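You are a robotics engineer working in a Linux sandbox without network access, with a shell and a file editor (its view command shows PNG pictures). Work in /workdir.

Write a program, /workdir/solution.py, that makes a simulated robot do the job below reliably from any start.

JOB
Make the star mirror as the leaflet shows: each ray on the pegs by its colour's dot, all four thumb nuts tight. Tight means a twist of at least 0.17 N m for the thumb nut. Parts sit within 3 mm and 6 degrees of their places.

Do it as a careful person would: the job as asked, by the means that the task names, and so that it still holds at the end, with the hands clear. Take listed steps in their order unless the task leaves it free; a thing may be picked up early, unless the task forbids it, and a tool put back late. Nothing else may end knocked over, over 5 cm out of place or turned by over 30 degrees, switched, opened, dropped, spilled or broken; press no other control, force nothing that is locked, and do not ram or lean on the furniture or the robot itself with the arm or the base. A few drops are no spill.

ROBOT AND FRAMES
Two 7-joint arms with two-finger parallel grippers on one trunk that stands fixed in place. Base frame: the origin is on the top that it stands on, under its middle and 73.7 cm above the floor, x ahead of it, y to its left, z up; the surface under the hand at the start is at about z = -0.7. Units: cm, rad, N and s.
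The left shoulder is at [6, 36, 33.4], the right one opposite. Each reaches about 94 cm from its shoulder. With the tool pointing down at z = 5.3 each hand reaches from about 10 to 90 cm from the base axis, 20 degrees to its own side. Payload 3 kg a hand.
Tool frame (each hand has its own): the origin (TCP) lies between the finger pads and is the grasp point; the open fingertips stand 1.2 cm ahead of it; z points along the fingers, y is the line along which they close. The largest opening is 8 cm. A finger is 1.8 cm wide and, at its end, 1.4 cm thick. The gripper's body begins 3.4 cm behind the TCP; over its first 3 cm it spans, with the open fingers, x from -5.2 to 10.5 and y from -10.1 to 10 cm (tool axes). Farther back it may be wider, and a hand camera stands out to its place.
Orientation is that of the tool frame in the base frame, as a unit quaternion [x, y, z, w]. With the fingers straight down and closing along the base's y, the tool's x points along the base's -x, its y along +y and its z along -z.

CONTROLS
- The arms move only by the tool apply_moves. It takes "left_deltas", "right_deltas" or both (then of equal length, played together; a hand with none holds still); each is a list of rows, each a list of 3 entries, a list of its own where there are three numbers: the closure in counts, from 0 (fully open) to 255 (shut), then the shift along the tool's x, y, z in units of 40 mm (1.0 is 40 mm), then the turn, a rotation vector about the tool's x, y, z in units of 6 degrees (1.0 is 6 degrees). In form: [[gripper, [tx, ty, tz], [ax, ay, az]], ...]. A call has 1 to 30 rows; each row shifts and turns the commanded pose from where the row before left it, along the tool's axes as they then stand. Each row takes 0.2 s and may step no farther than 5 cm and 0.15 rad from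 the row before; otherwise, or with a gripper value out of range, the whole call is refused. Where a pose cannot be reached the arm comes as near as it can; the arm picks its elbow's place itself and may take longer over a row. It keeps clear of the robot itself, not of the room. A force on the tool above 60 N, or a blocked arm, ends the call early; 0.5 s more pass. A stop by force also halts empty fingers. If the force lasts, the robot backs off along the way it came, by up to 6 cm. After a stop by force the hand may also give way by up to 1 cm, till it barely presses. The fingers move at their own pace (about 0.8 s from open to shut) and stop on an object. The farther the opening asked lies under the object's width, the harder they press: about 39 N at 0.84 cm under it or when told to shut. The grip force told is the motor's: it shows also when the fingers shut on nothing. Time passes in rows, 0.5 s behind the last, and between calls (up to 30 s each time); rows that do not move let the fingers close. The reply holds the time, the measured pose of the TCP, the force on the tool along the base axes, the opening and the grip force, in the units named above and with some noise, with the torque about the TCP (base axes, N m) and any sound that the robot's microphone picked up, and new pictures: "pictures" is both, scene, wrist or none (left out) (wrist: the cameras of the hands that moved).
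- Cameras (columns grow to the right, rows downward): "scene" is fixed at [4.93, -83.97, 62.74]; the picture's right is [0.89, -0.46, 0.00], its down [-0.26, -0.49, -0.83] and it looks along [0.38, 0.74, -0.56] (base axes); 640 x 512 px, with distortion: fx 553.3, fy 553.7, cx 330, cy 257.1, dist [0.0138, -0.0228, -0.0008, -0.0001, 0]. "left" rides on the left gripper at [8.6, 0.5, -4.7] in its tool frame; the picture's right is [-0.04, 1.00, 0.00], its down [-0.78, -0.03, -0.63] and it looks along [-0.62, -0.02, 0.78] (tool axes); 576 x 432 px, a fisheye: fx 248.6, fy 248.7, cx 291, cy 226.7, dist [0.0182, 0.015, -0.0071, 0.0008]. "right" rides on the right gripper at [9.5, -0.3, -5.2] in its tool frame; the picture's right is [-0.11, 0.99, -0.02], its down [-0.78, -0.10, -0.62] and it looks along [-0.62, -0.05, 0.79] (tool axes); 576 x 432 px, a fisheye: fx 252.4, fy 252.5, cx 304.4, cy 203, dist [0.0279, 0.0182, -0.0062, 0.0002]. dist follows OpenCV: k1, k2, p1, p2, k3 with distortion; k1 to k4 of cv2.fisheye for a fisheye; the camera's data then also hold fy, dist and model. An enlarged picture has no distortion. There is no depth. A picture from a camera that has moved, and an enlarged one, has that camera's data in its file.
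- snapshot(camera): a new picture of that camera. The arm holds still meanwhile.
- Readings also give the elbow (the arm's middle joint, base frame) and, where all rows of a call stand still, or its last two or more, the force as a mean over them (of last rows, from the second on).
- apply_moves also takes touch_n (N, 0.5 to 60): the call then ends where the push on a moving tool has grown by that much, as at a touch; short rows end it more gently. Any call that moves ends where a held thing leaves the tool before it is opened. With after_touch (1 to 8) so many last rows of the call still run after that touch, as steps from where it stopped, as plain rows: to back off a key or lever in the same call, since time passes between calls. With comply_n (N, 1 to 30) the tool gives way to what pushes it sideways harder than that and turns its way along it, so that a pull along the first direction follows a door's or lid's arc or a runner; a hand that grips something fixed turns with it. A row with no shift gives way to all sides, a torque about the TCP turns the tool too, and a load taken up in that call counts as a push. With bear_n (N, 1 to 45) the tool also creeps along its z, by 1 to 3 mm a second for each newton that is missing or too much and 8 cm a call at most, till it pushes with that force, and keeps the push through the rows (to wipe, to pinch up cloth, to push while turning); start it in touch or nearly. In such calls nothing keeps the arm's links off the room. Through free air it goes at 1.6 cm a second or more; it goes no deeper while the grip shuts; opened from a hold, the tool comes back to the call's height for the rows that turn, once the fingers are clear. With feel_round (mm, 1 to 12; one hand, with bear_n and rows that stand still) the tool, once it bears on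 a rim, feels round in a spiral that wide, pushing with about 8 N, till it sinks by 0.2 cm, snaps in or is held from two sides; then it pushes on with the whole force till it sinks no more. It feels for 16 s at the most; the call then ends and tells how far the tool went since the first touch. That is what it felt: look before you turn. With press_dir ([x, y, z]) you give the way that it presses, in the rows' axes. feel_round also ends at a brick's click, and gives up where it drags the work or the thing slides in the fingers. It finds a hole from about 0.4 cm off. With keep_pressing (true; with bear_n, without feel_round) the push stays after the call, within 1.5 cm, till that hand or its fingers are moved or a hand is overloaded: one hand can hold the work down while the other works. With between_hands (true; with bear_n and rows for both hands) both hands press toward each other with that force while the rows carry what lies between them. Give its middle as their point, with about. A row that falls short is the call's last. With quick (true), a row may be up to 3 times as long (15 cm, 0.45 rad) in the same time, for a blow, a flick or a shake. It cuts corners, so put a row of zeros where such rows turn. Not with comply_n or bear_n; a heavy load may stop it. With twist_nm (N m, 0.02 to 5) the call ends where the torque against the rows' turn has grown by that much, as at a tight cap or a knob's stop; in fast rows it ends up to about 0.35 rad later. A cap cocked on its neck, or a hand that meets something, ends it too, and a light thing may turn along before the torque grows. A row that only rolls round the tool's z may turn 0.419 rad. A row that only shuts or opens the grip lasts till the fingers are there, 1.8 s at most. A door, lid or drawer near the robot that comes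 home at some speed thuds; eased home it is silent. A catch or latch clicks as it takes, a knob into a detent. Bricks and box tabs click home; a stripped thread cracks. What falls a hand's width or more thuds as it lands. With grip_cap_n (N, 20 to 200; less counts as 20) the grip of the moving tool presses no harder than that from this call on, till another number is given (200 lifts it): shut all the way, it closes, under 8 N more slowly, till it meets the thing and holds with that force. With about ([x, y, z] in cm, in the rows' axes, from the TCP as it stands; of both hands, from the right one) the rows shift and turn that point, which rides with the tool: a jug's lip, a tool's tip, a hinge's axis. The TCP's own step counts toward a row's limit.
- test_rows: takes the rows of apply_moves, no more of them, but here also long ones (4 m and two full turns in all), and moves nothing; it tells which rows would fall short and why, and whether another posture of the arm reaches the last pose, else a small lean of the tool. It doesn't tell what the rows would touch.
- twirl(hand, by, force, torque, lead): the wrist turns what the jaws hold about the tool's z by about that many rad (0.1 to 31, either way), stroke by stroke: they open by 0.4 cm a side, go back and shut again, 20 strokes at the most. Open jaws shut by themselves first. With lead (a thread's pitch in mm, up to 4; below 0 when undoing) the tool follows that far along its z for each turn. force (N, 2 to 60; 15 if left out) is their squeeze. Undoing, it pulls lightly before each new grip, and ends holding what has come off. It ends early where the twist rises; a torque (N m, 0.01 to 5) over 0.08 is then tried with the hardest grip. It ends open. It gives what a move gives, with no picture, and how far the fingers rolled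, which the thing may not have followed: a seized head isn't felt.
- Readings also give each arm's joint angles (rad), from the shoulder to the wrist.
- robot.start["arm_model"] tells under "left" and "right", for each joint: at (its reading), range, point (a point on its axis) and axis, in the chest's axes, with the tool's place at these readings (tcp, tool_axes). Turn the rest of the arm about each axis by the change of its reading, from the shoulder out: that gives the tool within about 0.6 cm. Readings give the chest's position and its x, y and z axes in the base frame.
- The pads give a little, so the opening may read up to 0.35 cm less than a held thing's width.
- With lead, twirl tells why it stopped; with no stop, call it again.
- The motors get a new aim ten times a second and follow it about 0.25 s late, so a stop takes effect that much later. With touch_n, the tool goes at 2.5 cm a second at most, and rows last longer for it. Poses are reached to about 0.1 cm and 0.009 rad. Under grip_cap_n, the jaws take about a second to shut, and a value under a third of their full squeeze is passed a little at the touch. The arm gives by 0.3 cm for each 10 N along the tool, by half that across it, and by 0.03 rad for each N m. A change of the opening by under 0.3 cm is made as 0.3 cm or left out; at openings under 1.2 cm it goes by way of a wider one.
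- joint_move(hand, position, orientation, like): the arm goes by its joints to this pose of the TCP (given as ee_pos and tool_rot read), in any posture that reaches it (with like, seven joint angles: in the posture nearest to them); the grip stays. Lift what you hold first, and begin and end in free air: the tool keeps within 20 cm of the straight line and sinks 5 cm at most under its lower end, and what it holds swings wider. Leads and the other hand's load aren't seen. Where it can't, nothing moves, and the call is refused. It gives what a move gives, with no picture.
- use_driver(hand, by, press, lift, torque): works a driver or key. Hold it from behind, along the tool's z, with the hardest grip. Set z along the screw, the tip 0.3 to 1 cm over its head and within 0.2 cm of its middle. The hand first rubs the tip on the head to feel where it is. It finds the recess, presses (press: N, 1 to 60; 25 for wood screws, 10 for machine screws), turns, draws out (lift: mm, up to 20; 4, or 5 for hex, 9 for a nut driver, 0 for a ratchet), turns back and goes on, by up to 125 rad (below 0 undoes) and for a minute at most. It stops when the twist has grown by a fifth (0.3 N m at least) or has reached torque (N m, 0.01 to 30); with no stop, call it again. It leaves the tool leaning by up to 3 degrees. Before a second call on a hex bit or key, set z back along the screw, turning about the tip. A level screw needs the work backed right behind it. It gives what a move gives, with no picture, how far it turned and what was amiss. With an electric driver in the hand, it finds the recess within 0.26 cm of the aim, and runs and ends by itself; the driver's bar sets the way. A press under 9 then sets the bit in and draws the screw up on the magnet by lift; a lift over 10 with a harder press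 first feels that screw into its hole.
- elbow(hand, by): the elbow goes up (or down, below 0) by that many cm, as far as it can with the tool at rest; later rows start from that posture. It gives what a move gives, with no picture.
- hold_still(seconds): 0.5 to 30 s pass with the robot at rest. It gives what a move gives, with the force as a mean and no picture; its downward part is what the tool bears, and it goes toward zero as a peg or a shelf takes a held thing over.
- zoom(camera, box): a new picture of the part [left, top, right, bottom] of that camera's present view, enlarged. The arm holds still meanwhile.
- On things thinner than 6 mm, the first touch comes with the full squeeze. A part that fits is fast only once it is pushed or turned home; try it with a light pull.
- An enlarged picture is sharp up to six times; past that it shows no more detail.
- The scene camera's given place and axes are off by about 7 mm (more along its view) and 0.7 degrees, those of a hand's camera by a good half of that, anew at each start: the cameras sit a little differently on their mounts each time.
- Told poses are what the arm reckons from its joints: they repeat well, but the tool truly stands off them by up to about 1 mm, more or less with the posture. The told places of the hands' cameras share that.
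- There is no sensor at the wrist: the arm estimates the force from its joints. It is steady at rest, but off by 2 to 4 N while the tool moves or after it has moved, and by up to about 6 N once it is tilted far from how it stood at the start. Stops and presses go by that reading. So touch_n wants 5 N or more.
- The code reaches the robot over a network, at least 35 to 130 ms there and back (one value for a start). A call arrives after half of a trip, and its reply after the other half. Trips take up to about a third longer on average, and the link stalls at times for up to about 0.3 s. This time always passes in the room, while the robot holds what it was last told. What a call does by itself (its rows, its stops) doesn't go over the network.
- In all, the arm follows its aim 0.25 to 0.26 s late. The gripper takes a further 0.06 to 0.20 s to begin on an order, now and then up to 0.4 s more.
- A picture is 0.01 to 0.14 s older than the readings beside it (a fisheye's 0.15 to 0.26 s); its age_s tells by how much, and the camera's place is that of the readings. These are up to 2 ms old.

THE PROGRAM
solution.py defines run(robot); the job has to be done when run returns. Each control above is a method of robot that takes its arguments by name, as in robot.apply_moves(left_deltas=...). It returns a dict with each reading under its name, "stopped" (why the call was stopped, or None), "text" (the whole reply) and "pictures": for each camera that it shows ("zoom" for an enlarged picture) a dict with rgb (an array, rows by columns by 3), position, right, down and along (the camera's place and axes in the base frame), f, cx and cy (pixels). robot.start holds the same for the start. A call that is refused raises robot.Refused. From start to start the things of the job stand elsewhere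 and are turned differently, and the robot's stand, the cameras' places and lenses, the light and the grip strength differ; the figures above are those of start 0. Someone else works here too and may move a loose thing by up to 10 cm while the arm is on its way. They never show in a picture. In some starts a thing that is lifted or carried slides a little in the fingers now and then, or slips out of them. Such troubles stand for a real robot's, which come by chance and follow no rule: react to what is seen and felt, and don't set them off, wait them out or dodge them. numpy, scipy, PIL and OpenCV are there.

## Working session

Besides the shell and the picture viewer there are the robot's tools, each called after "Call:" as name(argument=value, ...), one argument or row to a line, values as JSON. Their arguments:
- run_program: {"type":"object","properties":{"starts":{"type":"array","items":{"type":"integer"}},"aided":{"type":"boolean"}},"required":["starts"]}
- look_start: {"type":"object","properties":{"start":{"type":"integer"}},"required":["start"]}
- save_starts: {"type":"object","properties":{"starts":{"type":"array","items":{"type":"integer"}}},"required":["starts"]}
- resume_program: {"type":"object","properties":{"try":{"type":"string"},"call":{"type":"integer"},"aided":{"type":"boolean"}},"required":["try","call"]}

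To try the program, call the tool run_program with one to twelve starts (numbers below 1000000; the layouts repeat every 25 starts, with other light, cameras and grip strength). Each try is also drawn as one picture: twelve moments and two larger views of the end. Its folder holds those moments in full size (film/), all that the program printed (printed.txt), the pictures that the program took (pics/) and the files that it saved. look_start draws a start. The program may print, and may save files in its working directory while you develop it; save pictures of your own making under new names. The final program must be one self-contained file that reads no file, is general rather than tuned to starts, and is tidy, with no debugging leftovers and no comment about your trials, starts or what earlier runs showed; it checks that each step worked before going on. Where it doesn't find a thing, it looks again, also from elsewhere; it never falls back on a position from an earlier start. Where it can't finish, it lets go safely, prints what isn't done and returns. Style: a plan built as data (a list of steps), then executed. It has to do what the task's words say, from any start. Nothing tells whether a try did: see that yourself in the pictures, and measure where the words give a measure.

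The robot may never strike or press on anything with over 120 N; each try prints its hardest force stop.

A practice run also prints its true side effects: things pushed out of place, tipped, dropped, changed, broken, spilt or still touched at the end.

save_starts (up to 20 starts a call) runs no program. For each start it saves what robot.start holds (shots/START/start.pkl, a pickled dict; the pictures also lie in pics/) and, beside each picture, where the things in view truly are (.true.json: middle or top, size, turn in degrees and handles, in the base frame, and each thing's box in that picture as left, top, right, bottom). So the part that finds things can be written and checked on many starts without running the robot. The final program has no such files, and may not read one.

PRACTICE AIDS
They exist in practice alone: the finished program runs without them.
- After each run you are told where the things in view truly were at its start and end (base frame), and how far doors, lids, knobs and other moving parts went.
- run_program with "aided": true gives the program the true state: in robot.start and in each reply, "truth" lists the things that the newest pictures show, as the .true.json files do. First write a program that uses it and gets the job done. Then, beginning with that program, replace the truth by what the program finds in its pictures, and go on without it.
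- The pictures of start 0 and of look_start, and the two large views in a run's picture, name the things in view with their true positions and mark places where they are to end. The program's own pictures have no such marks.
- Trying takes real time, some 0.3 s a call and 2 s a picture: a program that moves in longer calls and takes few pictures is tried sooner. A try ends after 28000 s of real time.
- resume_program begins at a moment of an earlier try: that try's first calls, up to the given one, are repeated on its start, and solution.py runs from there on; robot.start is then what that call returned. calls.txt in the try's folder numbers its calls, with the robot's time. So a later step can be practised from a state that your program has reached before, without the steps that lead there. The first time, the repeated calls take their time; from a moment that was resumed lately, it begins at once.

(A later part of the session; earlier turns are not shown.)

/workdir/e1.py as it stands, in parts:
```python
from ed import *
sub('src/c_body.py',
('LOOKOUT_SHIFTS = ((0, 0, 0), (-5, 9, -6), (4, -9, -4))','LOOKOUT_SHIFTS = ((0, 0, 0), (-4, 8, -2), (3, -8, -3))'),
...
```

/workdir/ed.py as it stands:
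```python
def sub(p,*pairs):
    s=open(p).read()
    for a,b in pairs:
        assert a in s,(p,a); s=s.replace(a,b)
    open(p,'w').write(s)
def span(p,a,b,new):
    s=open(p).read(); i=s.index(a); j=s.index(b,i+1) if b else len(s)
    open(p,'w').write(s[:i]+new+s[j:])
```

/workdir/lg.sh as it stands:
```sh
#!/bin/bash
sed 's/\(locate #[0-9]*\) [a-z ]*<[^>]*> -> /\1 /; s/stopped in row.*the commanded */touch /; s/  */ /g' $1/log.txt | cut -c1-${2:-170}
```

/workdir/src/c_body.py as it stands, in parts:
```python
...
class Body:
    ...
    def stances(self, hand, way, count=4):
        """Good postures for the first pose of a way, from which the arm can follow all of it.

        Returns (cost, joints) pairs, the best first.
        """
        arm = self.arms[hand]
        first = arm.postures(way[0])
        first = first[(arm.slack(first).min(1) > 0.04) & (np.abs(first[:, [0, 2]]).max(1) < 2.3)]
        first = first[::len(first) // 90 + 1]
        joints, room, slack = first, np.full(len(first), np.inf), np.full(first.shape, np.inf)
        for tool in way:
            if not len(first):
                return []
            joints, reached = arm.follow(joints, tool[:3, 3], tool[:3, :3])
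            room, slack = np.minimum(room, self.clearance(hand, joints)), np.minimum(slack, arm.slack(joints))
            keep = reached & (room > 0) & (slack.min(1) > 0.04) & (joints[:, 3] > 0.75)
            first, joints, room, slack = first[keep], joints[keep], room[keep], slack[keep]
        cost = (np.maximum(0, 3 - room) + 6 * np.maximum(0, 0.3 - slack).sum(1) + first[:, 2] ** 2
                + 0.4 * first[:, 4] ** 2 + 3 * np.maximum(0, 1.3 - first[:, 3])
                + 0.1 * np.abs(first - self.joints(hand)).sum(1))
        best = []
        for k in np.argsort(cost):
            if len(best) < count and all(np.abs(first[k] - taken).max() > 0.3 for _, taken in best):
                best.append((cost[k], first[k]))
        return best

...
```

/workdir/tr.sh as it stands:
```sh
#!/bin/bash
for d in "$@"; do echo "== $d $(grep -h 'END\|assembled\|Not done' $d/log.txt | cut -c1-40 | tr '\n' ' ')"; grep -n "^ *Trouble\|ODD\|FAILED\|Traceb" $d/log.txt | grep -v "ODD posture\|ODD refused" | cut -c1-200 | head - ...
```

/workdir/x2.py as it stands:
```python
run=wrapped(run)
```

```bash
cd /workdir && ./tr.sh runs/033*; grep -h twists runs/033*/log.txt | cut -c1-230; ./lg.sh runs/033_start161 | grep -A22 "^fit mirror" | head -50
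```

```text
== runs/033_start100 The star mirror is assembled and its fou END 1512.5427510738373 1127.3 
== runs/033_start105 The star mirror is assembled and its fou END 1803.2421884536743 1289.0 
== runs/033_start161 The star mirror is assembled and its fou END 1749.039719581604 1266.8 
187:Trouble: a finger met something beside the mirror
189:   #378 apply_moves None ODD left hand out of reach, approached as far as the arm can: row 2 (row 2: the arm would meet the robot's body; short by 0.7 cm and 0.0 rad) <16.78 -25.83 4.45 y58.2 t12.
== runs/033_start186 The star mirror is assembled and its fou END 1809.8352420330048 1324.8 
191:Trouble: a finger met something beside the mirror
193:   #367 apply_moves None ODD left hand out of reach, approached as far as the arm can: row 2 (row 2: the arm would meet the robot's body; short by 0.7 cm and 0.0 rad) <16.83 -25.84 4.60 y58.2 t12.
 twists 0.18/2.11 0.14/2.11 0.33/2.11 0.29/2.11 0.28/2.11 0.40/2.11 0.51/2.11
 twists 0.09/2.18 0.15/2.18 0.04/2.18 0.04/2.18 0.03/2.18 0.08/2.18 0.07/2.18 0.08/2.18 0.14/2.18 0.34/2.18 0.23/2.18 -0.08/2.18 0.23/2.18 0.12/2.18 0.13/2.18 0.30/2.18 0.26/2.18 0.23/2.18
 twists 0.23/2.18 0.37/2.18 0.41/2.18
 twists -0.05/2.05 0.24/2.05 0.11/2.05 -0.08/2.05 0.12/2.05 0.10/2.05 0.06/2.05 0.02/2.05 -0.02/2.05 -0.07/2.05 0.04/2.05 0.04/2.05 0.03/2.05 0.12/2.05 0.20/2.05 0.17/2.05 0.03/2.05 0.11/2.05
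 twists 0.22/2.05 0.15/2.05 0.16/2.05 0.14/2.05 0.43/2.05 0.14/2.05 0.43/2.05 0.23/2.05 0.47/2.05 0.47/2.05
 twists 0.09/2.18 0.20/2.18 0.28/2.18 -0.20/2.18 0.06/2.18 0.11/2.18 0.03/2.18 0.04/2.18 0.13/2.18 0.08/2.18 -0.02/2.18 0.05/2.18 0.10/2.18 0.11/2.18 0.07/2.18 0.14/2.18 0.17/2.18 0.28/2.18
 twists 0.37/2.18 0.27/2.18 0.41/2.18 0.19/2.15 0.38/2.08 0.65/2.05
 twists 0.09/2.20 -0.05/2.20 0.12/2.20 0.06/2.20 0.02/2.20 0.09/2.20 0.21/2.20 0.16/2.20 0.15/2.20 0.21/2.20 0.21/2.20 0.15/2.20 0.22/2.20 0.13/2.20 0.14/2.20 0.14/2.20 0.14/2.20 0.11/2.20
 twists 0.10/2.20 0.15/2.20 0.20/2.20 0.11/2.20 0.12/2.20 0.09/2.20 0.12/2.20 0.24/2.20 0.39/2.20 0.46/2.20
 twists 0.19/2.20 0.04/2.20 0.10/2.20 0.18/2.20 0.20/2.20 0.17/2.20 0.10/2.20 0.13/2.20 0.18/2.20 0.10/2.20 0.13/2.20 0.15/2.20 0.14/2.20 0.26/2.20 0.29/2.20 0.07/2.20 0.23/2.20 0.26/2.20
 twists 0.39/2.20 0.38/2.20
 twists 0.18/2.09 0.12/2.09 0.13/2.09 0.23/2.09 0.19/2.09 0.17/2.09 0.16/2.09 0.10/2.09 0.15/2.09 0.19/2.09 0.20/2.09 0.23/2.09 0.39/2.09 0.44/2.09
 twists 0.22/2.06 0.14/2.06 0.18/2.06 0.05/2.06 0.04/2.06 0.08/2.06 0.22/2.06 0.07/2.06 0.06/2.06 -0.01/2.06 0.29/2.06 0.30/2.06 0.24/2.06 0.44/2.06 0.37/2.06
 twists -0.13/2.14 -0.02/2.14 -0.03/2.14 -0.07/2.14 -0.12/2.14 0.11/2.14 0.05/2.14 0.18/2.14 -0.05/2.14 0.04/2.14 0.01/2.14 0.03/2.14 0.09/2.14 0.01/2.14 0.14/2.14 0.14/2.14 0.16/2.14 0.40/2.14
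 twists 0.53/2.14 0.58/2.14
 twists -0.02/2.14 0.25/2.14 0.12/2.14 0.13/2.14 0.19/2.14 0.17/2.14 0.20/2.14 0.28/2.14 0.27/2.14 0.41/2.13 0.44/2.14
 twists -0.24/2.14 -0.08/2.14 0.00/2.14 -0.10/2.14 -0.05/2.14 0.05/2.14 -0.02/2.14 -0.02/2.14 0.03/2.14 0.09/2.14 -0.03/2.14 0.17/2.14 0.08/2.14 0.00/2.14 0.15/2.14 0.14/2.14 0.09/2.14 0.49/2.14
 twists 0.40/2.14 0.50/2.14
 twists -0.02/2.14 0.23/2.14 0.19/2.14 0.11/2.14 0.03/2.14 -0.16/2.14 -0.10/2.14 0.06/2.14 0.09/2.14 -0.02/2.14 0.00/2.14 0.16/2.14 0.06/2.14 -0.05/2.14 -0.04/2.14 -0.08/2.14 0.09/2.14 0.08/2.14
 twists 0.02/2.14 -0.17/2.14 -0.10/2.14 -0.08/2.14 -0.08/2.14 -0.08/2.14 -0.07/2.13 -0.08/2.13 0.08/2.13 -0.20/2.13 -0.03/2.13 -0.16/2.13 -0.09/2.13 0.05/2.13 0.09/2.13 -0.03/2.13 0.00/2.13 -0.01/2.13
 twists 0.03/2.14 0.15/2.14 0.04/2.14 0.15/2.14 0.20/2.14 0.27/2.13 0.29/2.13 0.41/2.14 0.39/2.14
 twists 0.01/2.18 -0.09/2.18 -0.01/2.18 -0.14/2.18 -0.06/2.18 -0.23/2.18 -0.03/2.18 0.03/2.18 -0.08/2.18 -0.01/2.18 0.09/2.18 -0.15/2.18 0.11/2.18 0.13/2.18 0.14/2.18 0.09/2.16 0.21/2.16 0.24/2.16
 twists 0.49/2.16 0.42/2.16
 twists 0.06/2.29 -0.06/2.29 -0.06/2.29 -0.12/2.29 -0.07/2.29 -0.14/2.29 -0.13/2.29 -0.04/2.29 -0.03/2.29 -0.06/2.29 -0.02/2.29 0.01/2.29 0.05/2.29 -0.06/2.29 -0.17/2.29 -0.11/2.29 -0.13/2.29 0.00/2.29
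 twists -0.17/2.29 -0.05/2.29 -0.10/2.29 -0.08/2.29 -0.01/2.29 -0.02/2.29 -0.04/2.29 -0.11/2.29 -0.11/2.29 -0.09/2.29 -0.13/2.29 0.00/2.29 -0.10/2.29 -0.14/2.29 -0.05/2.29 -0.05/2.29 -0.23/2.29 -0.23/2.29
 twists -0.09/2.29 -0.03/2.29 0.00/2.29 -0.01/2.29 0.01/2.29 0.16/2.29 0.07/2.29 0.10/2.29 0.16/2.29 0.38/2.29 0.44/2.29
 twists -0.03/2.18 0.04/2.18 0.02/2.18 -0.06/2.18 0.01/2.18 -0.03/2.18 -0.03/2.18 0.02/2.18 -0.09/2.18 -0.06/2.18 -0.20/2.18 0.03/2.18 0.05/2.18 0.08/2.18 0.08/2.18 -0.06/2.18 0.16/2.18 0.15/2.18
 twists 0.27/2.18 0.42/2.18 0.55/2.18
 twists 0.00/2.16 -0.06/2.16 0.06/2.16 -0.07/2.16 0.05/2.16 -0.04/2.16 0.00/2.16 0.06/2.16 0.16/2.16 -0.19/2.16 0.06/2.16 -0.02/2.16 0.04/2.16 -0.09/2.16 0.06/2.16 0.22/2.16 -0.02/2.16 -0.12/2.16
 twists -0.15/2.16 -0.03/2.16 -0.14/2.16 0.03/2.16 0.15/2.16 0.17/2.16 0.24/2.16 0.31/2.16 0.39/2.16 0.41/2.16
fit mirror @426 #366
 survey [mirror] @426 #366
 choose mirror<16.83 -25.39 0.18 y-13.4 t14.7> mirror -> {left mirror<16.83 -25.39 0.18 y-13.4 t14.7> <0.00 0.00 2.00 y70.0 t25.0>}
 pick {left mirror<16.83 -25.39 0.18 y-13.4 t14.7> <0.00 0.00 2.00 y70.0 t25.0>} @429 #367
 locate #372 S0.85<16.77 -25.37 -0.02 y-13.5 t14.9> d [-0.06 -0.04 -0.19 0.24 -0.17 0. ] 0.1s
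 locate #375 S0.83<16.81 -25.34 -0.09 y-13.5 t15.0> d [ 0.03 0.01 -0.07 0.13 -0.11 0. ] 0.1s
 !! pick Trouble('a finger met something beside the mirror')
 !! fit Trouble('a finger met something beside the mirror')
Trouble: a finger met something beside the mirror
recover [pink ray at 22.5 pink ray at 112.5 pink ray at 202.5 pink ray at 292.5 teal ray at 67.5 teal ray at 157.5 teal ray at 247.5 teal ray at 337.5] @446 #377
 #378 apply_moves None ODD left hand out of reach, approached as far as the arm can: row 2 (row 2: the arm would meet the robot's body; short by 0.7 cm and 0.0 rad) <16.7
 survey [pink ray teal ray hanger strap clamp ring mirror] @447 #378
 survey [thumb nut] @447 #378
 fit pink ray at 22.5 @447 #378
 survey [pink ray] @447 #378
 board #385 0.80 [ 0. -0. 0.01 0. ] 
 locate #386 S0.84<45.56 15.10 0.90 y9.1 t0.2> d [ 0.1 -0.01 -0.01 -0.23 0.02 -0.29] 0.1s
 offsets [ 0.09 0.05 -0.08]
 confirm left pink ray<45.46 15.08 0.91 y9.4 t0.0> pink ray at 22.5 -> True
 fit pink ray at 112.5 @458 #386
 survey [pink ray] @458 #386
 locate #387 S0.84<37.25 20.94 0.96 y99.4 t0.3> d [ 0.01 -0.05 0.01 -0.12 0.32 -0.37] 0.1s
 offsets [ 0.04 0.02 -0.02]
--
fit mirror @458 #394
 survey [mirror] @458 #394
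 choose mirror<16.81 -25.34 -0.09 y-13.5 t15.0> mirror -> {left mirror<16.81 -25.34 -0.09 y-13.5 t15.0> <0.00 0.00 2.00 y40.0 t25.0>}
 pick {left mirror<16.81 -25.34 -0.09 y-13.5 t15.0> <0.00 0.00 2.00 y40.0 t25.0>} @462 #395
 locate #401 S0.85<16.78 -25.36 -0.05 y-13.5 t15.1> d [-0.02 -0.01 0.05 0.01 0.24 0. ] 0.1s
 locate #404 S0.82<16.81 -25.35 -0.04 y-13.5 t15.1> d [ 0.03 0.01 0. 0.06 -0.08 0. ] 0.1s
 closed 4.29 42.30 [ 0.8 -2.6 -0.4] <16.71 -25.89 1.94 y30.7 t19.2> [ 0.95 0.42 -0.01 -1.36]
 insert {left mirror<16.81 -25.35 -0.04 y-13.5 t15.1> <0.00 0.00 2.00 y40.0 t25.0>} mirror @486 #408
 locate #410 S0.84<17.79 -25.45 5.92 y-13.5 t15.2> d [-0.03 0.03 -0.1 0.11 0.02 0. ] 0.8s
 board #413 0.83 [-0.05 -0.04 0.02 -0.02] 
 locate #416 S0.80<38.27 13.88 3.35 y-97.9 t6.3> d [-0. -0.02 0.01 -0.26 -0.18 0. ] 0.1s
 board #422 0.82 [-0.04 0.03 0.01 -0.08] 
 locate #423 S0.87<38.31 13.88 1.01 y-97.9 t0.6> d [-0.02 -0.06 -0.28 -4.54 5.1 -0. ] 0.1s
 offsets [ 0.04 0. -0. ]
 confirm left mirror<38.36 13.88 1.29 y-98.0 t6.2> mirror -> True
check pink ray at 22.5 @501 #423
 survey [pink ray] @501 #423
 board #429 0.90 [ 0.09 -0.02 -0. 0.12] 
 locate #430 S0.84<45.53 15.07 0.95 y9.1 t0.2> d [-0.02 0.01 0.02 -0.23 0.02 -0.02] 0.1s
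 offsets [ 0.07 0.05 -0.06]
 confirm left pink ray<45.54 15.07 0.93 y9.1 t0.0> pink ray at 22.5 -> True
check pink ray at 112.5 @511 #430
 survey [pink ray] @511 #430
```

View /workdir/runs/033_start161/film.png

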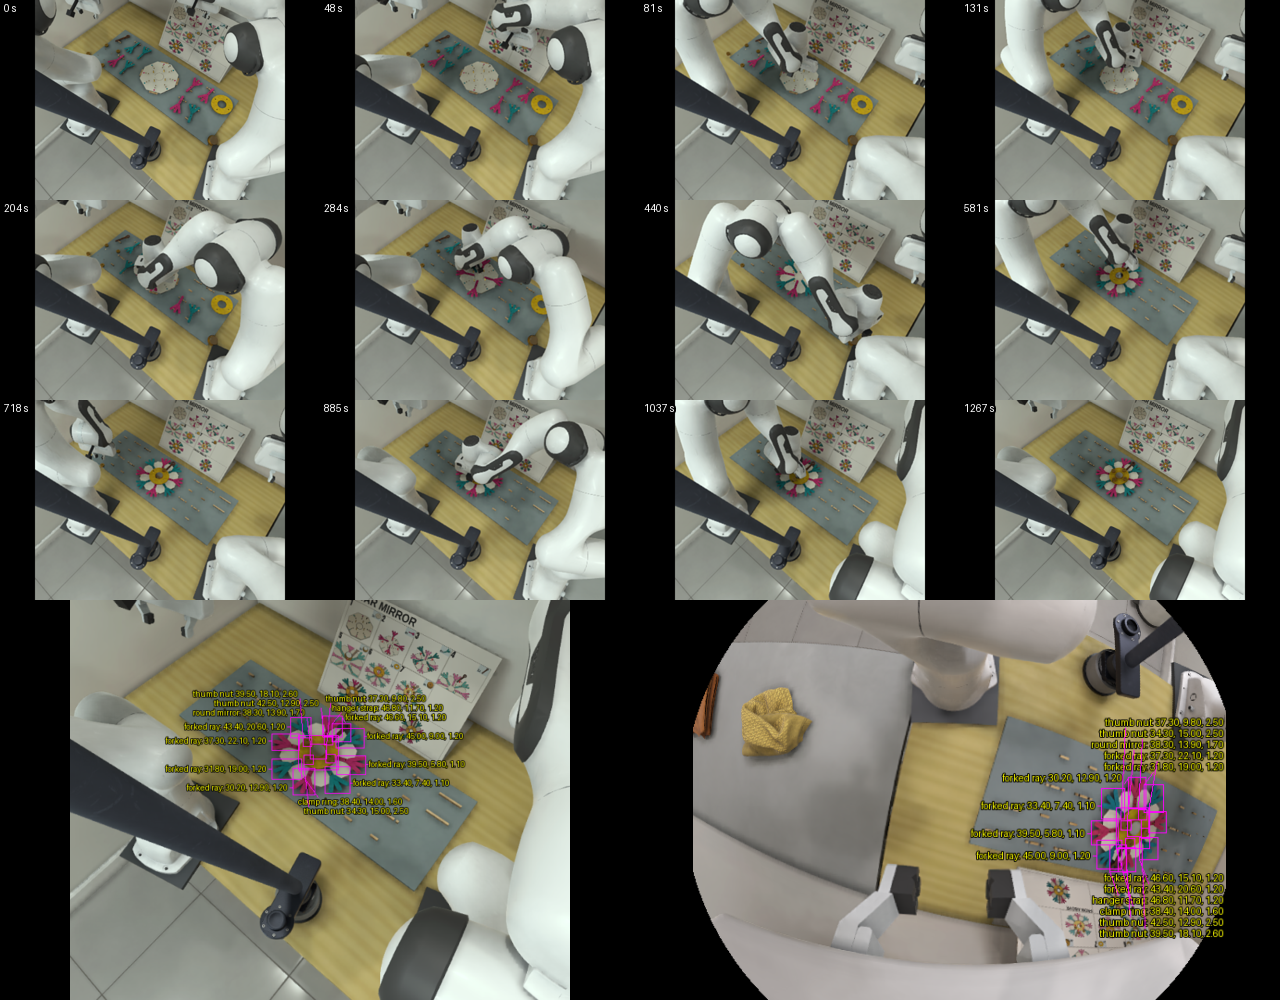

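```bash
cd /workdir && sed -n 183,190p runs/033_start161/log.txt | cut -c1-330; sed -n 187,194p runs/033_start186/log.txt | cut -c1-330; sed -n 374,380p runs/033_start161/calls.txt | cut -c1-400; cat t30.py
```

```text
  locate #372 mirror <16.83 -25.39 0.18 y-13.4 t14.7> -> S0.85<16.77 -25.37 -0.02 y-13.5 t14.9> d [-0.06 -0.04 -0.19  0.24 -0.17  0.  ] 0.1s
  locate #375 mirror <16.77 -25.37 -0.02 y-13.5 t14.9> -> S0.83<16.81 -25.34 -0.09 y-13.5 t15.0> d [ 0.03  0.01 -0.07  0.13 -0.11  0.  ] 0.1s
  !! pick Trouble('a finger met something beside the mirror')
 !! fit Trouble('a finger met something beside the mirror')
Trouble: a finger met something beside the mirror
recover  [pink ray at 22.5 pink ray at 112.5 pink ray at 202.5 pink ray at 292.5 teal ray at 67.5 teal ray at 157.5 teal ray at 247.5 teal ray at 337.5] @446 #377
   #378 apply_moves None ODD left hand out of reach, approached as far as the arm can: row 2 (row 2: the arm would meet the robot's body; short by 0.7 cm and 0.0 rad) <16.78 -25.83 4.45 y58.2 t12.1>
 survey  [pink ray teal ray hanger strap clamp ring mirror] @447 #378
  locate #361 mirror <16.83 -25.38 -0.00 y-13.3 t14.7> -> S0.88<16.81 -25.36 -0.09 y-13.4 t15.1> d [-0.03 -0.01 -0.09  0.44 -0.42  0.  ] 0.1s
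  locate #364 mirror <16.81 -25.36 -0.09 y-13.4 t15.1> -> S0.84<16.82 -25.38 -0.09 y-13.4 t15.2> d [ 0.01 -0.02  0.    0.07 -0.05  0.  ] 0.1s
  !! pick Trouble('a finger met something beside the mirror')
 !! fit Trouble('a finger met something beside the mirror')
Trouble: a finger met something beside the mirror
recover  [pink ray at 22.5 pink ray at 112.5 pink ray at 202.5 pink ray at 292.5 teal ray at 67.5 teal ray at 157.5 teal ray at 247.5 teal ray at 337.5] @459 #366
   #367 apply_moves None ODD left hand out of reach, approached as far as the arm can: row 2 (row 2: the arm would meet the robot's body; short by 0.7 cm and 0.0 rad) <16.83 -25.84 4.60 y58.2 t12.3>
 survey  [pink ray teal ray hanger strap clamp ring mirror] @460 #367
374 442.3 s apply_moves
375 442.3 s zoom
376 443.2 s apply_moves
377 445.9 s apply_moves
378 447.4 s apply_moves
379 450.2 s joint_move
380 452.1 s joint_move
from t20 import *
R,B,N,F=setup(11)
B.clutter=[(u.centre,u.kind.shape.radius,u.top+.3) for u in N.parts if 'ray' not in u.kind.name]
N.parts=[u for u in N.parts if 'ray' not in u.kind.name]
p=[u for u in N.parts if u.kind.name=='mirror'][0]
seat=[s.seat for s in make_plan(['pink']*8) if s.seat.kind=='mirror'][0]
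for dx,dy in ((0,0),(-.3,-.3),(-.6,-.6),(-1,-1),(.5,.5),(0,-3),(-3,3),(0,-10)):
    p.frame=flat((16.89+dx,-25.36+dy,0.08),-13.3*DEG)@pose(axes=spin(0,15.1*DEG)); t=time.time()
    m=F.choose(p,seat); print(dx,dy,m and (m.hand,180-tilt_of(m.hold)/DEG,180-tilt_of(m.source)/DEG,m.source[2,1],yaw_of(m.source)/DEG),'%.1fs'%(time.time()-t))
```

```bash
cd /workdir && python3 - <<'EOF'
from ed import *
sub('src/c_body.py', ('''        cost = (np.maximum(0, 3 - room) + 6 * np.maximum(0, 0.3 - slack).sum(1) + first[:, 2] ** 2
''','''        cost = (np.interp(room, (0, 0.5, 3), (8, 2.5, 0)) + 6 * np.maximum(0, 0.3 - slack).sum(1) + first[:, 2] ** 2
'''))
EOF
./build.sh dev.py x2.py && python3 t30.py && cat t20.py && nproc
```

```text
0 0 ('left', np.float64(32.0), np.float64(17.308562173988804), np.float64(-0.04523613319981499), np.float64(67.83690392609577)) 4.8s
-0.3 -0.3 ('left', np.float64(32.0), np.float64(20.228876117192073), np.float64(-0.13025225432132428), np.float64(50.109833760780575)) 4.8s
-0.6 -0.6 ('right', np.float64(55.999999999999986), np.float64(41.18629626818844), np.float64(0.04523613319981501), np.float64(-110.69998991982291)) 4.5s
-1 -1 None 4.2s
0.5 0.5 ('left', np.float64(25.0), np.float64(10.442672593185222), np.float64(-0.04523613319981499), np.float64(67.50121396455404)) 4.1s
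0 -3 None 4.0s
-3 3 ('left', np.float64(25.0), np.float64(11.910869775495229), np.float64(-0.08909778938294145), np.float64(58.30954695483028)) 4.8s
0 -10 None 3.3s
from k import *
import k,pickle,json,glob,sys,time
np.set_printoptions(suppress=True,precision=2,linewidth=200)
class Fake:
    class Refused(Exception): pass
    def __init__(s,n):
        s.start=pickle.load(open(f'shots/{n}/start.pkl','rb')); s.n=0; s.len=0; s.top=0; s.ref=0
    def put(s,h,q):
        T=s.body.arms[h].tool(q)
        return {h+'_joint angles':list(q),h+'_ee_pos':T[:3,3],h+'_tool_rot':Rotation.from_matrix(T[:3,:3]).as_quat(),'stopped':None}
    def joint_move(s,hand,position,like,orientation):
        q=np.linspace(s.body.joints(hand),like,30); p=s.body.arms[hand].links(q)[1][:,7]
        d=p[-1]-p[0]; t=np.clip((p-p[0])@d/(d@d+1e-9),0,1)
        if norm(p-p[0]-t[:,None]*d).max()>20 or p[:,2].min()<min(p[0,2],p[-1,2])-5: s.ref+=1; raise s.Refused('line')
        s.n+=1; s.len+=np.abs(q[-1]-q[0]).max(); s.top=max(s.top,p[:,2].max()); return s.put(hand,np.array(like))
    def go(s,h,T):
        q=s.body.joints(h); q,ok=s.body.arms[h].follow(q,T[:3,3],T[:3,:3]); s.body.now.update(s.put(h,q[0])); s.body.aim[h]=T
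def things(n):
    T=[]
    for f in glob.glob(f'shots/{n}/pics/*.true.json'):
        for t in json.load(open(f))['things']:
            if not any(t['name']==u['name'] and norm(np.subtract(t['centre'],u['centre']))<.3 for u in T): T.append(t)
    return T
KIT=make_kit(); k.make_kit=lambda:KIT
def setup(n):
    R=Fake(n); B=R.body=Body(R); N=Bench(B); T=things(n)
    b=[t for t in T if 'leaf' in t['name']][0]; r=[t for t in T if 'ray' in t['name']]; N.rescale(r[0]['size'][0]/11.32); s=N.scale; y=(b['yaw']+90)*DEG
    N.board=B.room=flat((*np.mean([t['centre'][:2] for t in r],0),r[0]['foot_top_z'][0]+.1),y)
    for t in T:
        nm=t['name'].split()[-1]
        if nm in('ray','strap','mirror','ring','nut'):
            f=flat((*t['centre'][:2],t['foot_top_z'][0]),(t['yaw']+(90 if nm=='strap' else 0))*DEG)
            N.parts.append(Part([q for q in N.kit.values() if q.name.endswith(nm)][0],f@pose((-1.4*s,0,0)) if nm=='ray' else f))
    B.park(); return R,B,N,Fitter(B,N)
if __name__=='__main__':
  jit=float(sys.argv[1]); rng=np.random.default_rng(int(sys.argv[2])); S=[]
  for n in map(int,sys.argv[3:]):
    R,B,N,F=setup(n); seats=[s.seat for s in make_plan(['pink']*8) if s.action=='fit']; home=dict(B.now)
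    for p in N.parts:
        if jit: p.frame=shifted(p.frame,polar(rng.uniform(0,jit),rng.uniform(0,7)))@flat((0,0,0),rng.normal(0,.3))
        seat=rng.choice([s for s in seats if s.kind==p.kind.name]); t=time.time()
        B.clutter=[(u.centre,u.kind.shape.radius,u.top+.3) for u in N.parts if 'nut' in u.kind.name or 'nut' not in p.kind.name]
        m=F.choose(p,seat); tc=time.time()-t
        if not m: print(n,'NO MOVE',p.kind.name,p.centre); continue
        h=m.hand; B.now[h+'_width']=m.grip.width
        try:
            st='pick'; w=way_down(m.source); B.travel(h,w); q0=B.joints(h); F.carry(m); R.go(h,w[0])
            R.n=R.len=R.top=0
            st='carry'; B.travel(h,way_down(N.on_board(seat.frame)@m.turn@m.hold)); q1=B.joints(h); c=(R.n,R.len,R.top); B.load[h]=np.zeros((0,3))
            st='park'; B.park(); S.append([*c,abs(q0[4])>1.6,abs(q1[4])>1.6,(np.pi-tilt_of(m.hold))/DEG,tc,time.time()-t-tc])
            if c[2]>30 or S[-1][5]>15: print(n,'high',p.kind.name,h,p.centre,q0,q1,np.array(S[-1]))
        except Trouble as e:
            print(n,st,p.kind.name,p.centre,e,B.joints(h),'%.1fs'%(time.time()-t)); B.load[h]=np.zeros((0,3)); B.now=dict(home)
  S=np.array(S); print(len(S),'moves len top flip flip lean tchoose troute'); print(S.mean(0)); print(np.percentile(S,(50,90,100),axis=0))
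2
```

```bash
cd /workdir && cat > t40.py <<'EOF'
import glob,re,numpy as np,sys
np.set_printoptions(suppress=True,precision=2,linewidth=200)
rows=[]
for f in sorted(glob.glob('runs/%s/log.txt'%(sys.argv[1] if len(sys.argv)>1 else '*'))):
    cur=None
    for l in open(f):
        if l.startswith('tighten'): cur=[]; rows.append((f[5:-8],cur))
        if l.startswith(' twists') and cur is not None and '/' in l: cur.append([tuple(map(float,x.split('/')[:2])) for x in l.split()[1:]])
out=[]
for name,c in rows:
    if not c: continue
    a=np.array([x for s in c for x in s]); t=a[:,0]
    base=t[:-5] if len(t)>8 else t[:max(1,len(t)-3)]
    out.append((np.mean(t[-2:])-np.median(base),name,len(t),np.median(base),base.std(),t[-7:],a[-1,1]-a[:,1].min()))
print(len(out))
for o in sorted(out,key=lambda o:o[0])[:28]: print('%.2f %s n=%d base %.2f sd %.2f'%o[:5],o[5],'%.2f'%o[6])
print(np.percentile([o[3] for o in out],(0,5,25,50,75,95,100)),np.percentile([o[4] for o in out],(0,5,25,50,75,95,100)),np.percentile([o[2] for o in out],(0,5,25,50,75,95,100)))
print('max',max(o[5].max() for o in out))
EOF
python3 t40.py; grep -il "crack" runs/*/log.txt runs/*/printed.txt | head
```

```text
81
0.10 029_start58 n=14 base 0.17 sd 0.13 [0.32 0.4  0.2  0.27 0.49 0.31 0.23] 0.13
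0.14 029_start58 n=43 base 0.06 sd 0.09 [0.2  0.06 0.28 0.37 0.23 0.34 0.04] 0.15
0.15 029_start54 n=4 base 0.28 sd 0.00 [0.28 0.27 0.41 0.46] 0.00
0.19 029_start59 n=8 base 0.17 sd 0.02 [0.2  0.16 0.17 0.16 0.18 0.36 0.36] 0.00
0.20 029_start59 n=42 base 0.21 sd 0.09 [0.34 0.41 0.32 0.46 0.28 0.36 0.45] 0.00
0.20 016_start30 n=24 base 0.15 sd 0.10 [0.21 0.2  0.28 0.26 0.23 0.36 0.35] 0.00
0.22 033_start100 n=7 base 0.23 sd 0.08 [0.18 0.14 0.33 0.29 0.28 0.4  0.51] 0.00
0.24 033_start105 n=20 base 0.15 sd 0.06 [0.26 0.29 0.07 0.23 0.26 0.39 0.38] 0.00
0.24 029_start58 n=42 base 0.08 sd 0.10 [0.1  0.19 0.14 0.46 0.32 0.37 0.27] 0.13
0.24 030_start80 n=36 base 0.10 sd 0.10 [0.08 0.25 0.26 0.34 0.22 0.34 0.34] 0.00
0.25 029_start53 n=3 base 0.32 sd 0.00 [0.32 0.41 0.73] 0.00
0.25 029_start60 n=20 base 0.21 sd 0.09 [0.4  0.21 0.35 0.26 0.52 0.46 0.46] 0.00
0.26 033_start105 n=14 base 0.16 sd 0.04 [0.1  0.15 0.19 0.2  0.23 0.39 0.44] 0.00
0.27 032_start104 n=6 base 0.19 sd 0.06 [0.08 0.22 0.19 0.26 0.45 0.46] 0.02
0.27 016_start27 n=9 base 0.18 sd 0.04 [0.18 0.23 0.42 0.28 0.24 0.42 0.49] 0.00
0.27 029_start59 n=27 base 0.18 sd 0.09 [0.32 0.14 0.25 0.37 0.22 0.42 0.49] 0.00
0.27 025_start57 n=27 base 0.16 sd 0.08 [0.09 0.33 0.29 0.3  0.28 0.46 0.4 ] 0.00
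0.27 033_start161 n=11 base 0.15 sd 0.08 [0.19 0.17 0.2  0.28 0.27 0.41 0.44] 0.01
0.28 029_start59 n=22 base 0.17 sd 0.07 [0.09 0.09 0.21 0.31 0.28 0.37 0.52] 0.00
0.28 025_start75 n=30 base 0.04 sd 0.14 [0.22 0.27 0.37 0.32 0.32 0.33 0.31] 0.14
0.29 033_start100 n=21 base 0.10 sd 0.10 [0.13 0.3  0.26 0.23 0.23 0.37 0.41] 0.00
0.29 033_start105 n=28 base 0.14 sd 0.06 [0.11 0.12 0.09 0.12 0.24 0.39 0.46] 0.00
0.30 030_start80 n=32 base 0.08 sd 0.08 [ 0.17  0.11 -0.08  0.14  0.24  0.41  0.35] 0.00
0.31 029_start58 n=21 base 0.12 sd 0.12 [0.14 0.18 0.32 0.16 0.25 0.35 0.51] 0.02
0.31 032_start102 n=5 base 0.18 sd 0.06 [0.12 0.24 0.32 0.45 0.53] 0.03
0.32 030_start76 n=8 base 0.20 sd 0.09 [0.28 0.39 0.15 0.2  0.21 0.63 0.41] 0.02
0.32 030_start80 n=46 base 0.09 sd 0.10 [0.18 0.31 0.17 0.34 0.28 0.43 0.39] 0.00
0.33 032_start102 n=14 base 0.09 sd 0.08 [ 0.01 -0.04  0.34  0.33  0.29  0.41  0.43] 0.03
[-0.22 -0.11 -0.03  0.04  0.12  0.21  0.32] [0.   0.04 0.07 0.09 0.1  0.13 0.15] [ 3.  7. 14. 22. 30. 43. 54.]
max 0.88
```

```bash
cd /workdir && ls runs | tr '\n' ' '; echo; cat x3.py | head -60; cat x4.py; grep -l "twirl" runs/*/calls.txt | tr '\n' ' '
```

```text
002_start5 004_start5 005_start55 006_start7 007_start7 008_start32 009_start10 009_start5 010_start25 010_start26 010_start28 010_start36 010_start4 010_start7 010_start8 010_start9 011_start32 011_start35 011_start50 012_start29 013_start29 014_start29 015_start27 015_start30 015_start35 015_start50 016_start27 016_start30 016_start35 016_start50 017_start35 018_start35 019_start35 020_start50 021_start50 022_start0 022_start5 023_start50 024_start0 024_start30 025_start31 025_start33 025_start35 025_start57 025_start61 025_start75 026_start57 027_start57 028_start57 029_start51 029_start53 029_start54 029_start58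 029_start59 029_start60 029_start86 030_start111 030_start76 030_start77 030_start80 030_start82 031_start111 032_start101 032_start102 032_start104 032_start136 033_start100 033_start105 033_start161 033_start186 
@wrapped
def run(robot):
    B=Body(robot); out={}
    for h,s in (('right',-1),('left',1)):
        for k,(x,y,z,lean) in enumerate(((42,36,45,-30),(42,36,60,-30))):
            axes=spin(0,-s*1.57)@pointing_down((0,0,0),0,lean*DEG)[:3,:3]
            try: B.travel(h,[pose((x,s*y,z),axes)])
            except Trouble as e: say(str(e)); continue
            B.rest(h); p=B.call('snapshot',camera=h)['pictures'][h]; cv2.imwrite('up%s%d.png'%(h,k),p['rgb'][:,:,::-1]); out[h,k]=p
        B.park()
    pickle.dump(out,open('up.pkl','wb'))
@wrapped
def run(robot):
    body=Body(robot); bench=Bench(body); F=Fitter(body,bench)
    attempt(bench.measure,3); attempt(bench.take_stock,3)
    seats=[s.seat for s in make_plan(['pink']*8) if s.action=='tighten']
    bench.parts.sort(key=lambda p:-norm(p.centre[:2]-(6,36)))
    attempt(lambda:F.fit(seats[3]),3,F.recover)
    body.park()
runs/012_start29/calls.txt runs/014_start29/calls.txt 
```

```bash
cd /workdir && for r in 012_start29 013_start29 014_start29; do echo "== $r"; tail -25 runs/$r/log.txt | cut -c1-260; done; tail -40 runs/014_start29/solution.py | cut -c1-220
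```

```text
== 012_start29
  #403 twirl the twist at the wrist rose to the torque asked for [head pan, tilt: [0.113, 1.063] fingers rolled: 6.353 strokes: 5 stopped: the twist at the wrist rose to the torque asked for] <42.64 2.85 4.36 y55.8 t0.2>
locate #405 thumb nut <42.73 3.07 2.76 y-6.5 t0.0> -> S0.73<42.69 2.90 2.51 y-8.7 t0.2> d [-0.02 -0.18 -0.25  0.15  0.05 -2.16] 0.8s
  #406 twirl None [head pan, tilt: [0.113, 1.063] fingers rolled: 5.812 strokes: 10] <42.75 2.96 4.38 y-120.9 t0.3>
locate #408 thumb nut <42.73 3.07 2.78 y-6.5 t0.0> -> S0.83<42.74 2.90 2.52 y-12.0 t0.1> d [ 0.03 -0.17 -0.26 -0.09  0.05 -5.48] 0.1s
  #409 twirl the arm has no room for the strokes [head pan, tilt: [0.113, 1.063] fingers rolled: 0.035 strokes: 5 stopped: the arm has no room for the strokes] <42.75 2.97 4.36 y-121.3 t0.2>
locate #411 thumb nut <42.73 3.07 2.76 y-6.5 t0.0> -> S0.82<42.73 2.91 2.52 y-11.2 t0.1> d [ 0.01 -0.16 -0.24 -0.09  0.05 -4.65] 0.1s
release  thumb nut<36.25 41.40 0.69 y19.1 t0.0> {left {[0 0 0.50] 0.26 2.42 1.00 0.00} <0.06 -0.02 1.60 y155.8 t0.6> <0.00 0.00 0.00 y-0.0 t0.0>} @724 #411
 !! release Trouble('the left arm fell short of [42.8  3.  10.4]')
Traceback (most recent call last):
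  File "solution.py", line 1327, in run
    try: main(robot)
         ~~~~^^^^^^^
  File "solution.py", line 1356, in run
    F.release(part,m)
    ~~~~~~~~~^^^^^^^^
  File "solution.py", line 1287, in g
    try: r=f(*a,**k)
           ~^^^^^^^^
  File "solution.py", line 1263, in release
    body.slide(hand, shifted(body.aim[hand], HOVER * UP), 1.0)
    ~~~~~~~~~~^^^^^^^^^^^^^^^^^^^^^^^^^^^^^^^^^^^^^^^^^^^^^^^^
  File "solution.py", line 383, in slide
    raise Trouble(f"the {hand} arm fell short of {np.round(goal[:3, 3], 1)}")
<run_path>.Trouble: the left arm fell short of [42.8  3.  10.4]
END 1178.6624982357025 726.6
== 013_start29
step 488.8 [42.74  3.    4.58] [0.3, 0.4, -0.5] [-0.09, 0.12, 0.03] 2.16 47.1 [ 1.91 -1.09  1.27  1.19]  ["left joints allow a turn about the tool's z of: [6.283, -0.873]"]
step 490.1 [42.75  3.    4.58] [1.5, -1.0, 0.2] [0.01, 0.09, 0.09] 2.16 47.3 [ 1.91 -1.08  1.26  1.13]  ["left joints allow a turn about the tool's z of: [6.283, -0.873]"]
step 491.5 [42.75  3.    4.58] [1.8, -0.2, 1.7] [0.05, 0.19, 0.03] 2.16 46.7 [ 1.9  -1.08  1.25  1.08]  ["left joints allow a turn about the tool's z of: [6.283, -0.873]"]
step 493.6 [42.74  3.    4.6 ] [1.3, -1.8, 1.0] [0.15, -0.06, 0.05] 2.16 47.1 [ 1.9  -1.07  1.24  1.02]  ["left joints allow a turn about the tool's z of: [6.283, -1.047]"]
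step 494.9 [42.75  3.    4.62] [0.6, -1.1, -0.7] [0.09, -0.1, 0.03] 2.16 47.2 [ 1.9  -1.08  1.25  0.96]  ["left joints allow a turn about the tool's z of: [6.109, -1.047]"]
[{'name': 'thumb nut', 'centre': [42.7, 3.0, 3.6], 'size': [2.4, 2.4, 1.3], 'yaw': -8.0, 'tilt': 0, 'foot_top_z': [3.0, 4.3]}, {'name': 'eight-sided backboard', 'centre': [38.5, 3.5, 2.2], 'size': [21.9, 21.9, 2.9], 'yaw': -98.0, 'tilt': 0, 'foot_top_z': [0.7,
step 496.3 [42.73  2.99  4.64] [1.2, -0.4, 1.7] [-0.06, 0.08, 0.02] 2.16 47.1 [ 1.9  -1.07  1.24  0.9 ]  ["left joints allow a turn about the tool's z of: [6.109, -1.047]"]
step 497.7 [42.73  2.98  4.65] [0.7, -0.3, -0.5] [0.09, -0.01, 0.07] 2.16 46.5 [ 1.89 -1.06  1.24  0.84]  ["left joints allow a turn about the tool's z of: [6.109, -1.222]"]
step 499.0 [42.75  3.05  4.6 ] [1.2, -0.4, -0.2] [0.03, -0.08, 0.05] 2.16 47.0 [ 1.88 -1.06  1.23  0.78]  ["left joints allow a turn about the tool's z of: [5.934, -1.222]"]
step 500.4 [42.75  3.04  4.64] [1.0, -1.5, -0.9] [0.17, 0.08, -0.03] 2.16 46.9 [ 1.88 -1.05  1.22  0.72]  ["left joints allow a turn about the tool's z of: [5.934, -1.222]"]
step 501.7 [42.77  3.06  4.65] [1.4, 1.0, -0.2] [-0.19, -0.02, 0.03] 2.16 46.8 [ 1.87 -1.04  1.22  0.67]  ["left joints allow a turn about the tool's z of: [5.934, -1.396]"]
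step 503.0 [42.77  3.05  4.63] [2.1, -0.6, -0.6] [0.15, 0.14, -0.07] 2.16 46.9 [ 1.88 -1.05  1.22  0.61]  ["left joints allow a turn about the tool's z of: [5.76, -1.396]"]
[{'name': 'thumb nut', 'centre': [42.7, 3.0, 3.6], 'size': [2.4, 2.4, 1.3], 'yaw': -29.0, 'tilt': 0, 'foot_top_z': [3.0, 4.3]}, {'name': 'eight-sided backboard', 'centre': [38.5, 3.5, 2.2], 'size': [21.9, 21.9, 2.9], 'yaw': -97.0, 'tilt': 0, 'foot_top_z': [0.7
step 504.4 [42.77  3.04  4.63] [0.3, 0.0, -0.9] [0.15, -0.07, 0.1] 2.16 47.3 [ 1.87 -1.04  1.21  0.56]  ["left joints allow a turn about the tool's z of: [5.76, -1.396]"]
step 505.8 [42.75  3.02  4.64] [1.3, 0.2, 0.7] [0.1, 0.1, -0.01] 2.16 46.8 [ 1.87 -1.03  1.21  0.49]  ["left joints allow a turn about the tool's z of: [5.76, -1.571]"]
step 507.1 [42.76  3.02  4.62] [1.5, 0.4, 0.1] [0.14, 0.12, 0.01] 2.16 46.8 [ 1.86 -1.03  1.2   0.44]  ["left joints allow a turn about the tool's z of: [5.585, -1.571]"]
step 508.6 [42.77  3.02  4.64] [1.5, 0.2, -0.1] [-0.04, -0.03, 0.08] 2.16 46.8 [ 1.86 -1.02  1.19  0.38]  ["left joints allow a turn about the tool's z of: [5.585, -1.571]"]
step 509.9 [42.78  3.04  4.66] [0.5, -0.9, 0.3] [0.1, -0.13, 0.01] 2.16 46.7 [ 1.86 -1.03  1.19  0.32]  ["left joints allow a turn about the tool's z of: [5.411, -1.745]"]
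step 511.2 [42.78  3.03  4.6 ] [1.0, -0.1, -0.8] [0.22, 0.01, -0.02] 2.16 47.1 [ 1.85 -1.02  1.18  0.27]  ["left joints allow a turn about the tool's z of: [5.411, -1.745]"]
[{'name': 'thumb nut', 'centre': [42.7, 3.0, 3.6], 'size': [2.4, 2.4, 1.3], 'yaw': -49.0, 'tilt': 0, 'foot_top_z': [3.0, 4.2]}, {'name': 'eight-sided backboard', 'centre': [38.5, 3.6, 2.2], 'size': [21.9, 21.9, 2.9], 'yaw': -97.0, 'tilt': 0, 'foot_top_z': [0.7
step 512.6 [42.77  3.02  4.63] [3.2, -0.1, 0.5] [-0.07, 0.18, -0.05] 2.16 46.7 [ 1.84 -1.01  1.18  0.21]  ["left joints allow a turn about the tool's z of: [5.411, -1.92]"]
step 514.0 [42.76  3.01  4.64] [1.0, -3.1, 1.2] [0.28, -0.11, -0.16] 2.16 46.7 [ 1.84 -1.    1.17  0.16]  ["left joints allow a turn about the tool's z of: [5.236, -1.92]"]
step 515.3 [42.78  3.01  4.66] [0.8, 0.0, 0.3] [0.01, 0.04, -0.11] 2.16 46.7 [ 1.83 -1.    1.16  0.09]  ["left joints allow a turn about the tool's z of: [5.236, -1.92]"]
step 516.7 [42.76  3.    4.61] [0.9, -1.4, 0.7] [0.23, -0.09, -0.11] 2.16 47.0 [ 1.83 -1.    1.16  0.04]  ["left joints allow a turn about the tool's z of: [5.236, -2.094]"]
step 518.0 [42.75  2.99  4.64] [-0.5, 0.0, 0.2] [-0.09, -0.15, -0.07] 2.16 46.9 [ 1.83 -1.    1.15 -0.02]  ["left joints allow a turn about the tool's z of: [5.061, -2.094]"]
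== 014_start29
2 7 0.11 [0.1, 0.02, 0.01] [1.7, -2.8, 0.2] 2.12 None [] [('thumb', -89.0, [42.7, 2.9, 3.1]), ('eight', -99.0, [38.5, 3.5, 2.1])]
2 8 0.34 [0.05, 0.17, 0.02] [0.9, 0.7, 3.1] 2.12 None [] [('thumb', -99.0, [42.7, 2.8, 3.1]), ('eight', -99.0, [38.5, 3.5, 2.1])]
2 9 0.27 [0.12, 0.17, 0.07] [2.0, 0.7, 3.0] 2.12 None [] [('thumb', -108.0, [42.7, 2.8, 3.1]), ('eight', -99.0, [38.5, 3.5, 2.1])]
2 10 0.24 [-0.03, 0.2, 0.16] [2.9, 0.7, 1.6] 2.12 None [] [('thumb', -117.0, [42.7, 2.8, 3.1]), ('eight', -99.0, [38.5, 3.5, 2.1])]
2 11 0.45 [0.03, 0.06, 0.14] [0.9, -0.1, 5.0] 2.14 None [] [('thumb', -126.0, [42.7, 2.8, 3.1]), ('eight', -99.0, [38.5, 3.5, 2.1])]
2 12 0.55 [0.14, 0.33, 0.27] [1.7, 0.0, 3.8] 2.14 None [] [('thumb', -135.0, [42.7, 2.8, 3.1]), ('eight', -99.0, [38.5, 3.5, 2.1])]
2 13 0.41 [-0.02, -0.11, 0.28] [2.7, -1.0, 3.0] 2.24 None [] [('thumb', -136.0, [42.7, 2.8, 3.1]), ('eight', -99.0, [38.5, 3.5, 2.1])]
2 14 0.26 [0.0, 0.26, 0.14] [5.1, 0.3, 4.5] 2.28 None [] [('thumb', -136.0, [42.7, 2.8, 3.1]), ('eight', -99.0, [38.5, 3.5, 2.1])]
back 696.4 [42.59  2.93  4.32] [1.3, -0.3, -0.1] [0.07, 0.03, 0.0] 3.28 [ 0.19  0.46 -0.59 -0.96]  ["n about the tool's z of: [2.967, -4.189]"]
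shut 698.0 [42.67  2.92  4.33] [4.7, -2.0, 0.0] [0.11, 0.22, 0.07] 2.19 [ 0.19  0.46 -0.59 -0.96]  ["n about the tool's z of: [2.967, -4.189]"]
3 0 0.39 [0.19, 0.32, 0.22] [4.1, -0.6, 2.2] 2.28 None [] [('thumb', -137.0, [42.7, 2.9, 3.1]), ('eight', -99.0, [38.5, 3.5, 2.1])]
3 1 0.13 [-0.06, 0.09, 0.14] [3.7, -2.0, 2.7] 2.28 None [] [('thumb', -137.0, [42.7, 2.9, 3.1]), ('eight', -99.0, [38.5, 3.5, 2.1])]
3 2 0.04 [0.05, 0.29, 0.06] [3.4, -2.3, 3.8] 2.19 None [] [('thumb', -137.0, [42.7, 2.9, 3.1]), ('eight', -99.0, [38.5, 3.5, 2.1])]
3 3 0.27 [0.06, 0.16, 0.12] [2.2, -3.0, 2.8] 2.12 None [] [('thumb', -138.0, [42.7, 2.9, 3.1]), ('eight', -99.0, [38.5, 3.5, 2.1])]
3 4 0.44 [0.29, 0.05, 0.22] [3.1, -5.0, 3.7] 2.23 None [] [('thumb', -139.0, [42.7, 2.9, 3.1]), ('eight', -99.0, [38.5, 3.5, 2.1])]
3 5 0.27 [0.0, 0.01, 0.28] [-1.2, -4.0, 3.1] 2.28 None [] [('thumb', -140.0, [42.7, 2.9, 3.1]), ('eight', -99.0, [38.5, 3.5, 2.1])]
3 6 0.05 [-0.12, 0.09, -0.01] [0.4, -0.2, 4.1] 2.26 None [] [('thumb', -140.0, [42.7, 2.9, 3.1]), ('eight', -99.0, [38.5, 3.5, 2.1])]
3 7 -0.04 [-0.15, 0.21, -0.06] [0.4, 0.4, 4.1] 2.16 None [] [('thumb', -139.0, [42.7, 2.9, 3.1]), ('eight', -99.0, [38.5, 3.5, 2.1])]
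3 8 0.54 [0.14, 0.06, 0.28] [0.4, -0.4, 3.8] 2.14 None [] [('thumb', -141.0, [42.7, 2.9, 3.1]), ('eight', -99.0, [38.5, 3.5, 2.1])]
3 9 0.4 [0.08, 0.05, 0.18] [2.4, 0.1, 2.8] 2.24 None [] [('thumb', -142.0, [42.7, 2.9, 3.1]), ('eight', -99.0, [38.5, 3.5, 2.1])]
3 10 0.24 [0.02, 0.12, 0.18] [1.8, 0.3, 2.6] 2.28 None [] [('thumb', -142.0, [42.7, 2.9, 3.1]), ('eight', -99.0, [38.5, 3.5, 2.1])]
3 11 0.11 [0.12, -0.01, 0.09] [1.2, -0.3, 3.2] 2.24 None [] [('thumb', -142.0, [42.7, 2.9, 3.1]), ('eight', -99.0, [38.5, 3.5, 2.1])]
3 12 -0.06 [0.05, 0.08, -0.08] [2.6, -0.3, 3.1] 2.14 None [] [('thumb', -142.0, [42.7, 2.9, 3.1]), ('eight', -99.0, [38.5, 3.5, 2.1])]
3 13 0.44 [0.05, 0.07, 0.16] [3.5, -0.6, 3.0] 2.18 None [] [('thumb', -143.0, [42.7, 2.9, 3.1]), ('eight', -99.0, [38.5, 3.5, 2.1])]
3 14 0.36 [-0.07, 0.17, 0.18] [4.1, 0.8, 3.1] 2.24 None [] [('thumb', -144.0, [42.7, 2.9, 3.1]), ('eight', -99.0, [38.5, 3.5, 2.1])]
import numpy as np,sys,time
def run(robot):
    sys.stdout=open('log.txt','w')
    Z=[0,0,0]; U=np.radians(6)
    def roll(g,a,n,dz=0): return [[g,[0,0,dz/4/n],[0,0,a/n/U]]]*n
    def truth():
        T=robot.zoom(camera='left',box=[200,150,380,330])['truth']
        return [(t['name'][:5],t['yaw'],t['centre']) for t in T if 'nut' in t['name'] and t['centre'][1]<20 or 'back' in t['name']]
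    def show(tag,r): print(tag,'%.1f'%r['clock'],np.round(r['left_ee_pos'],2),r['left_ft_force'],r['left_moment'],r['left_width'],np.round(r['left_joint angles'],2)[[0,2,4,6]],(r['stopped'] or '')[:70],[l[-40:] for l in 
    for by in (31,15.7):
        show('tw',robot.twirl(hand='left',by=by,force=20,torque=.25,lead=.8)); print(truth())
    for s in range(4):
        show('back',robot.apply_moves(left_deltas=[[150,Z,Z]]+roll(150,-2.618,14)))
        show('shut',robot.apply_moves(left_deltas=[[255,Z,Z]]*2,grip_cap_n=200))
        n=5 if s==0 else 15
        for k in range(n):
            r=robot.apply_moves(left_deltas=roll(255,2.618/n,int(45/n)))
            h=robot.hold_still(seconds=1)
            print(s,k,r['left_moment'][2],h['left_moment'],h['left_ft_force'],h['left_width'],r['stopped'],[l for l in (r['text']+h['text']).split('\n') if 'sound' in l or 'heard' in l],truth(),flush=True)
```

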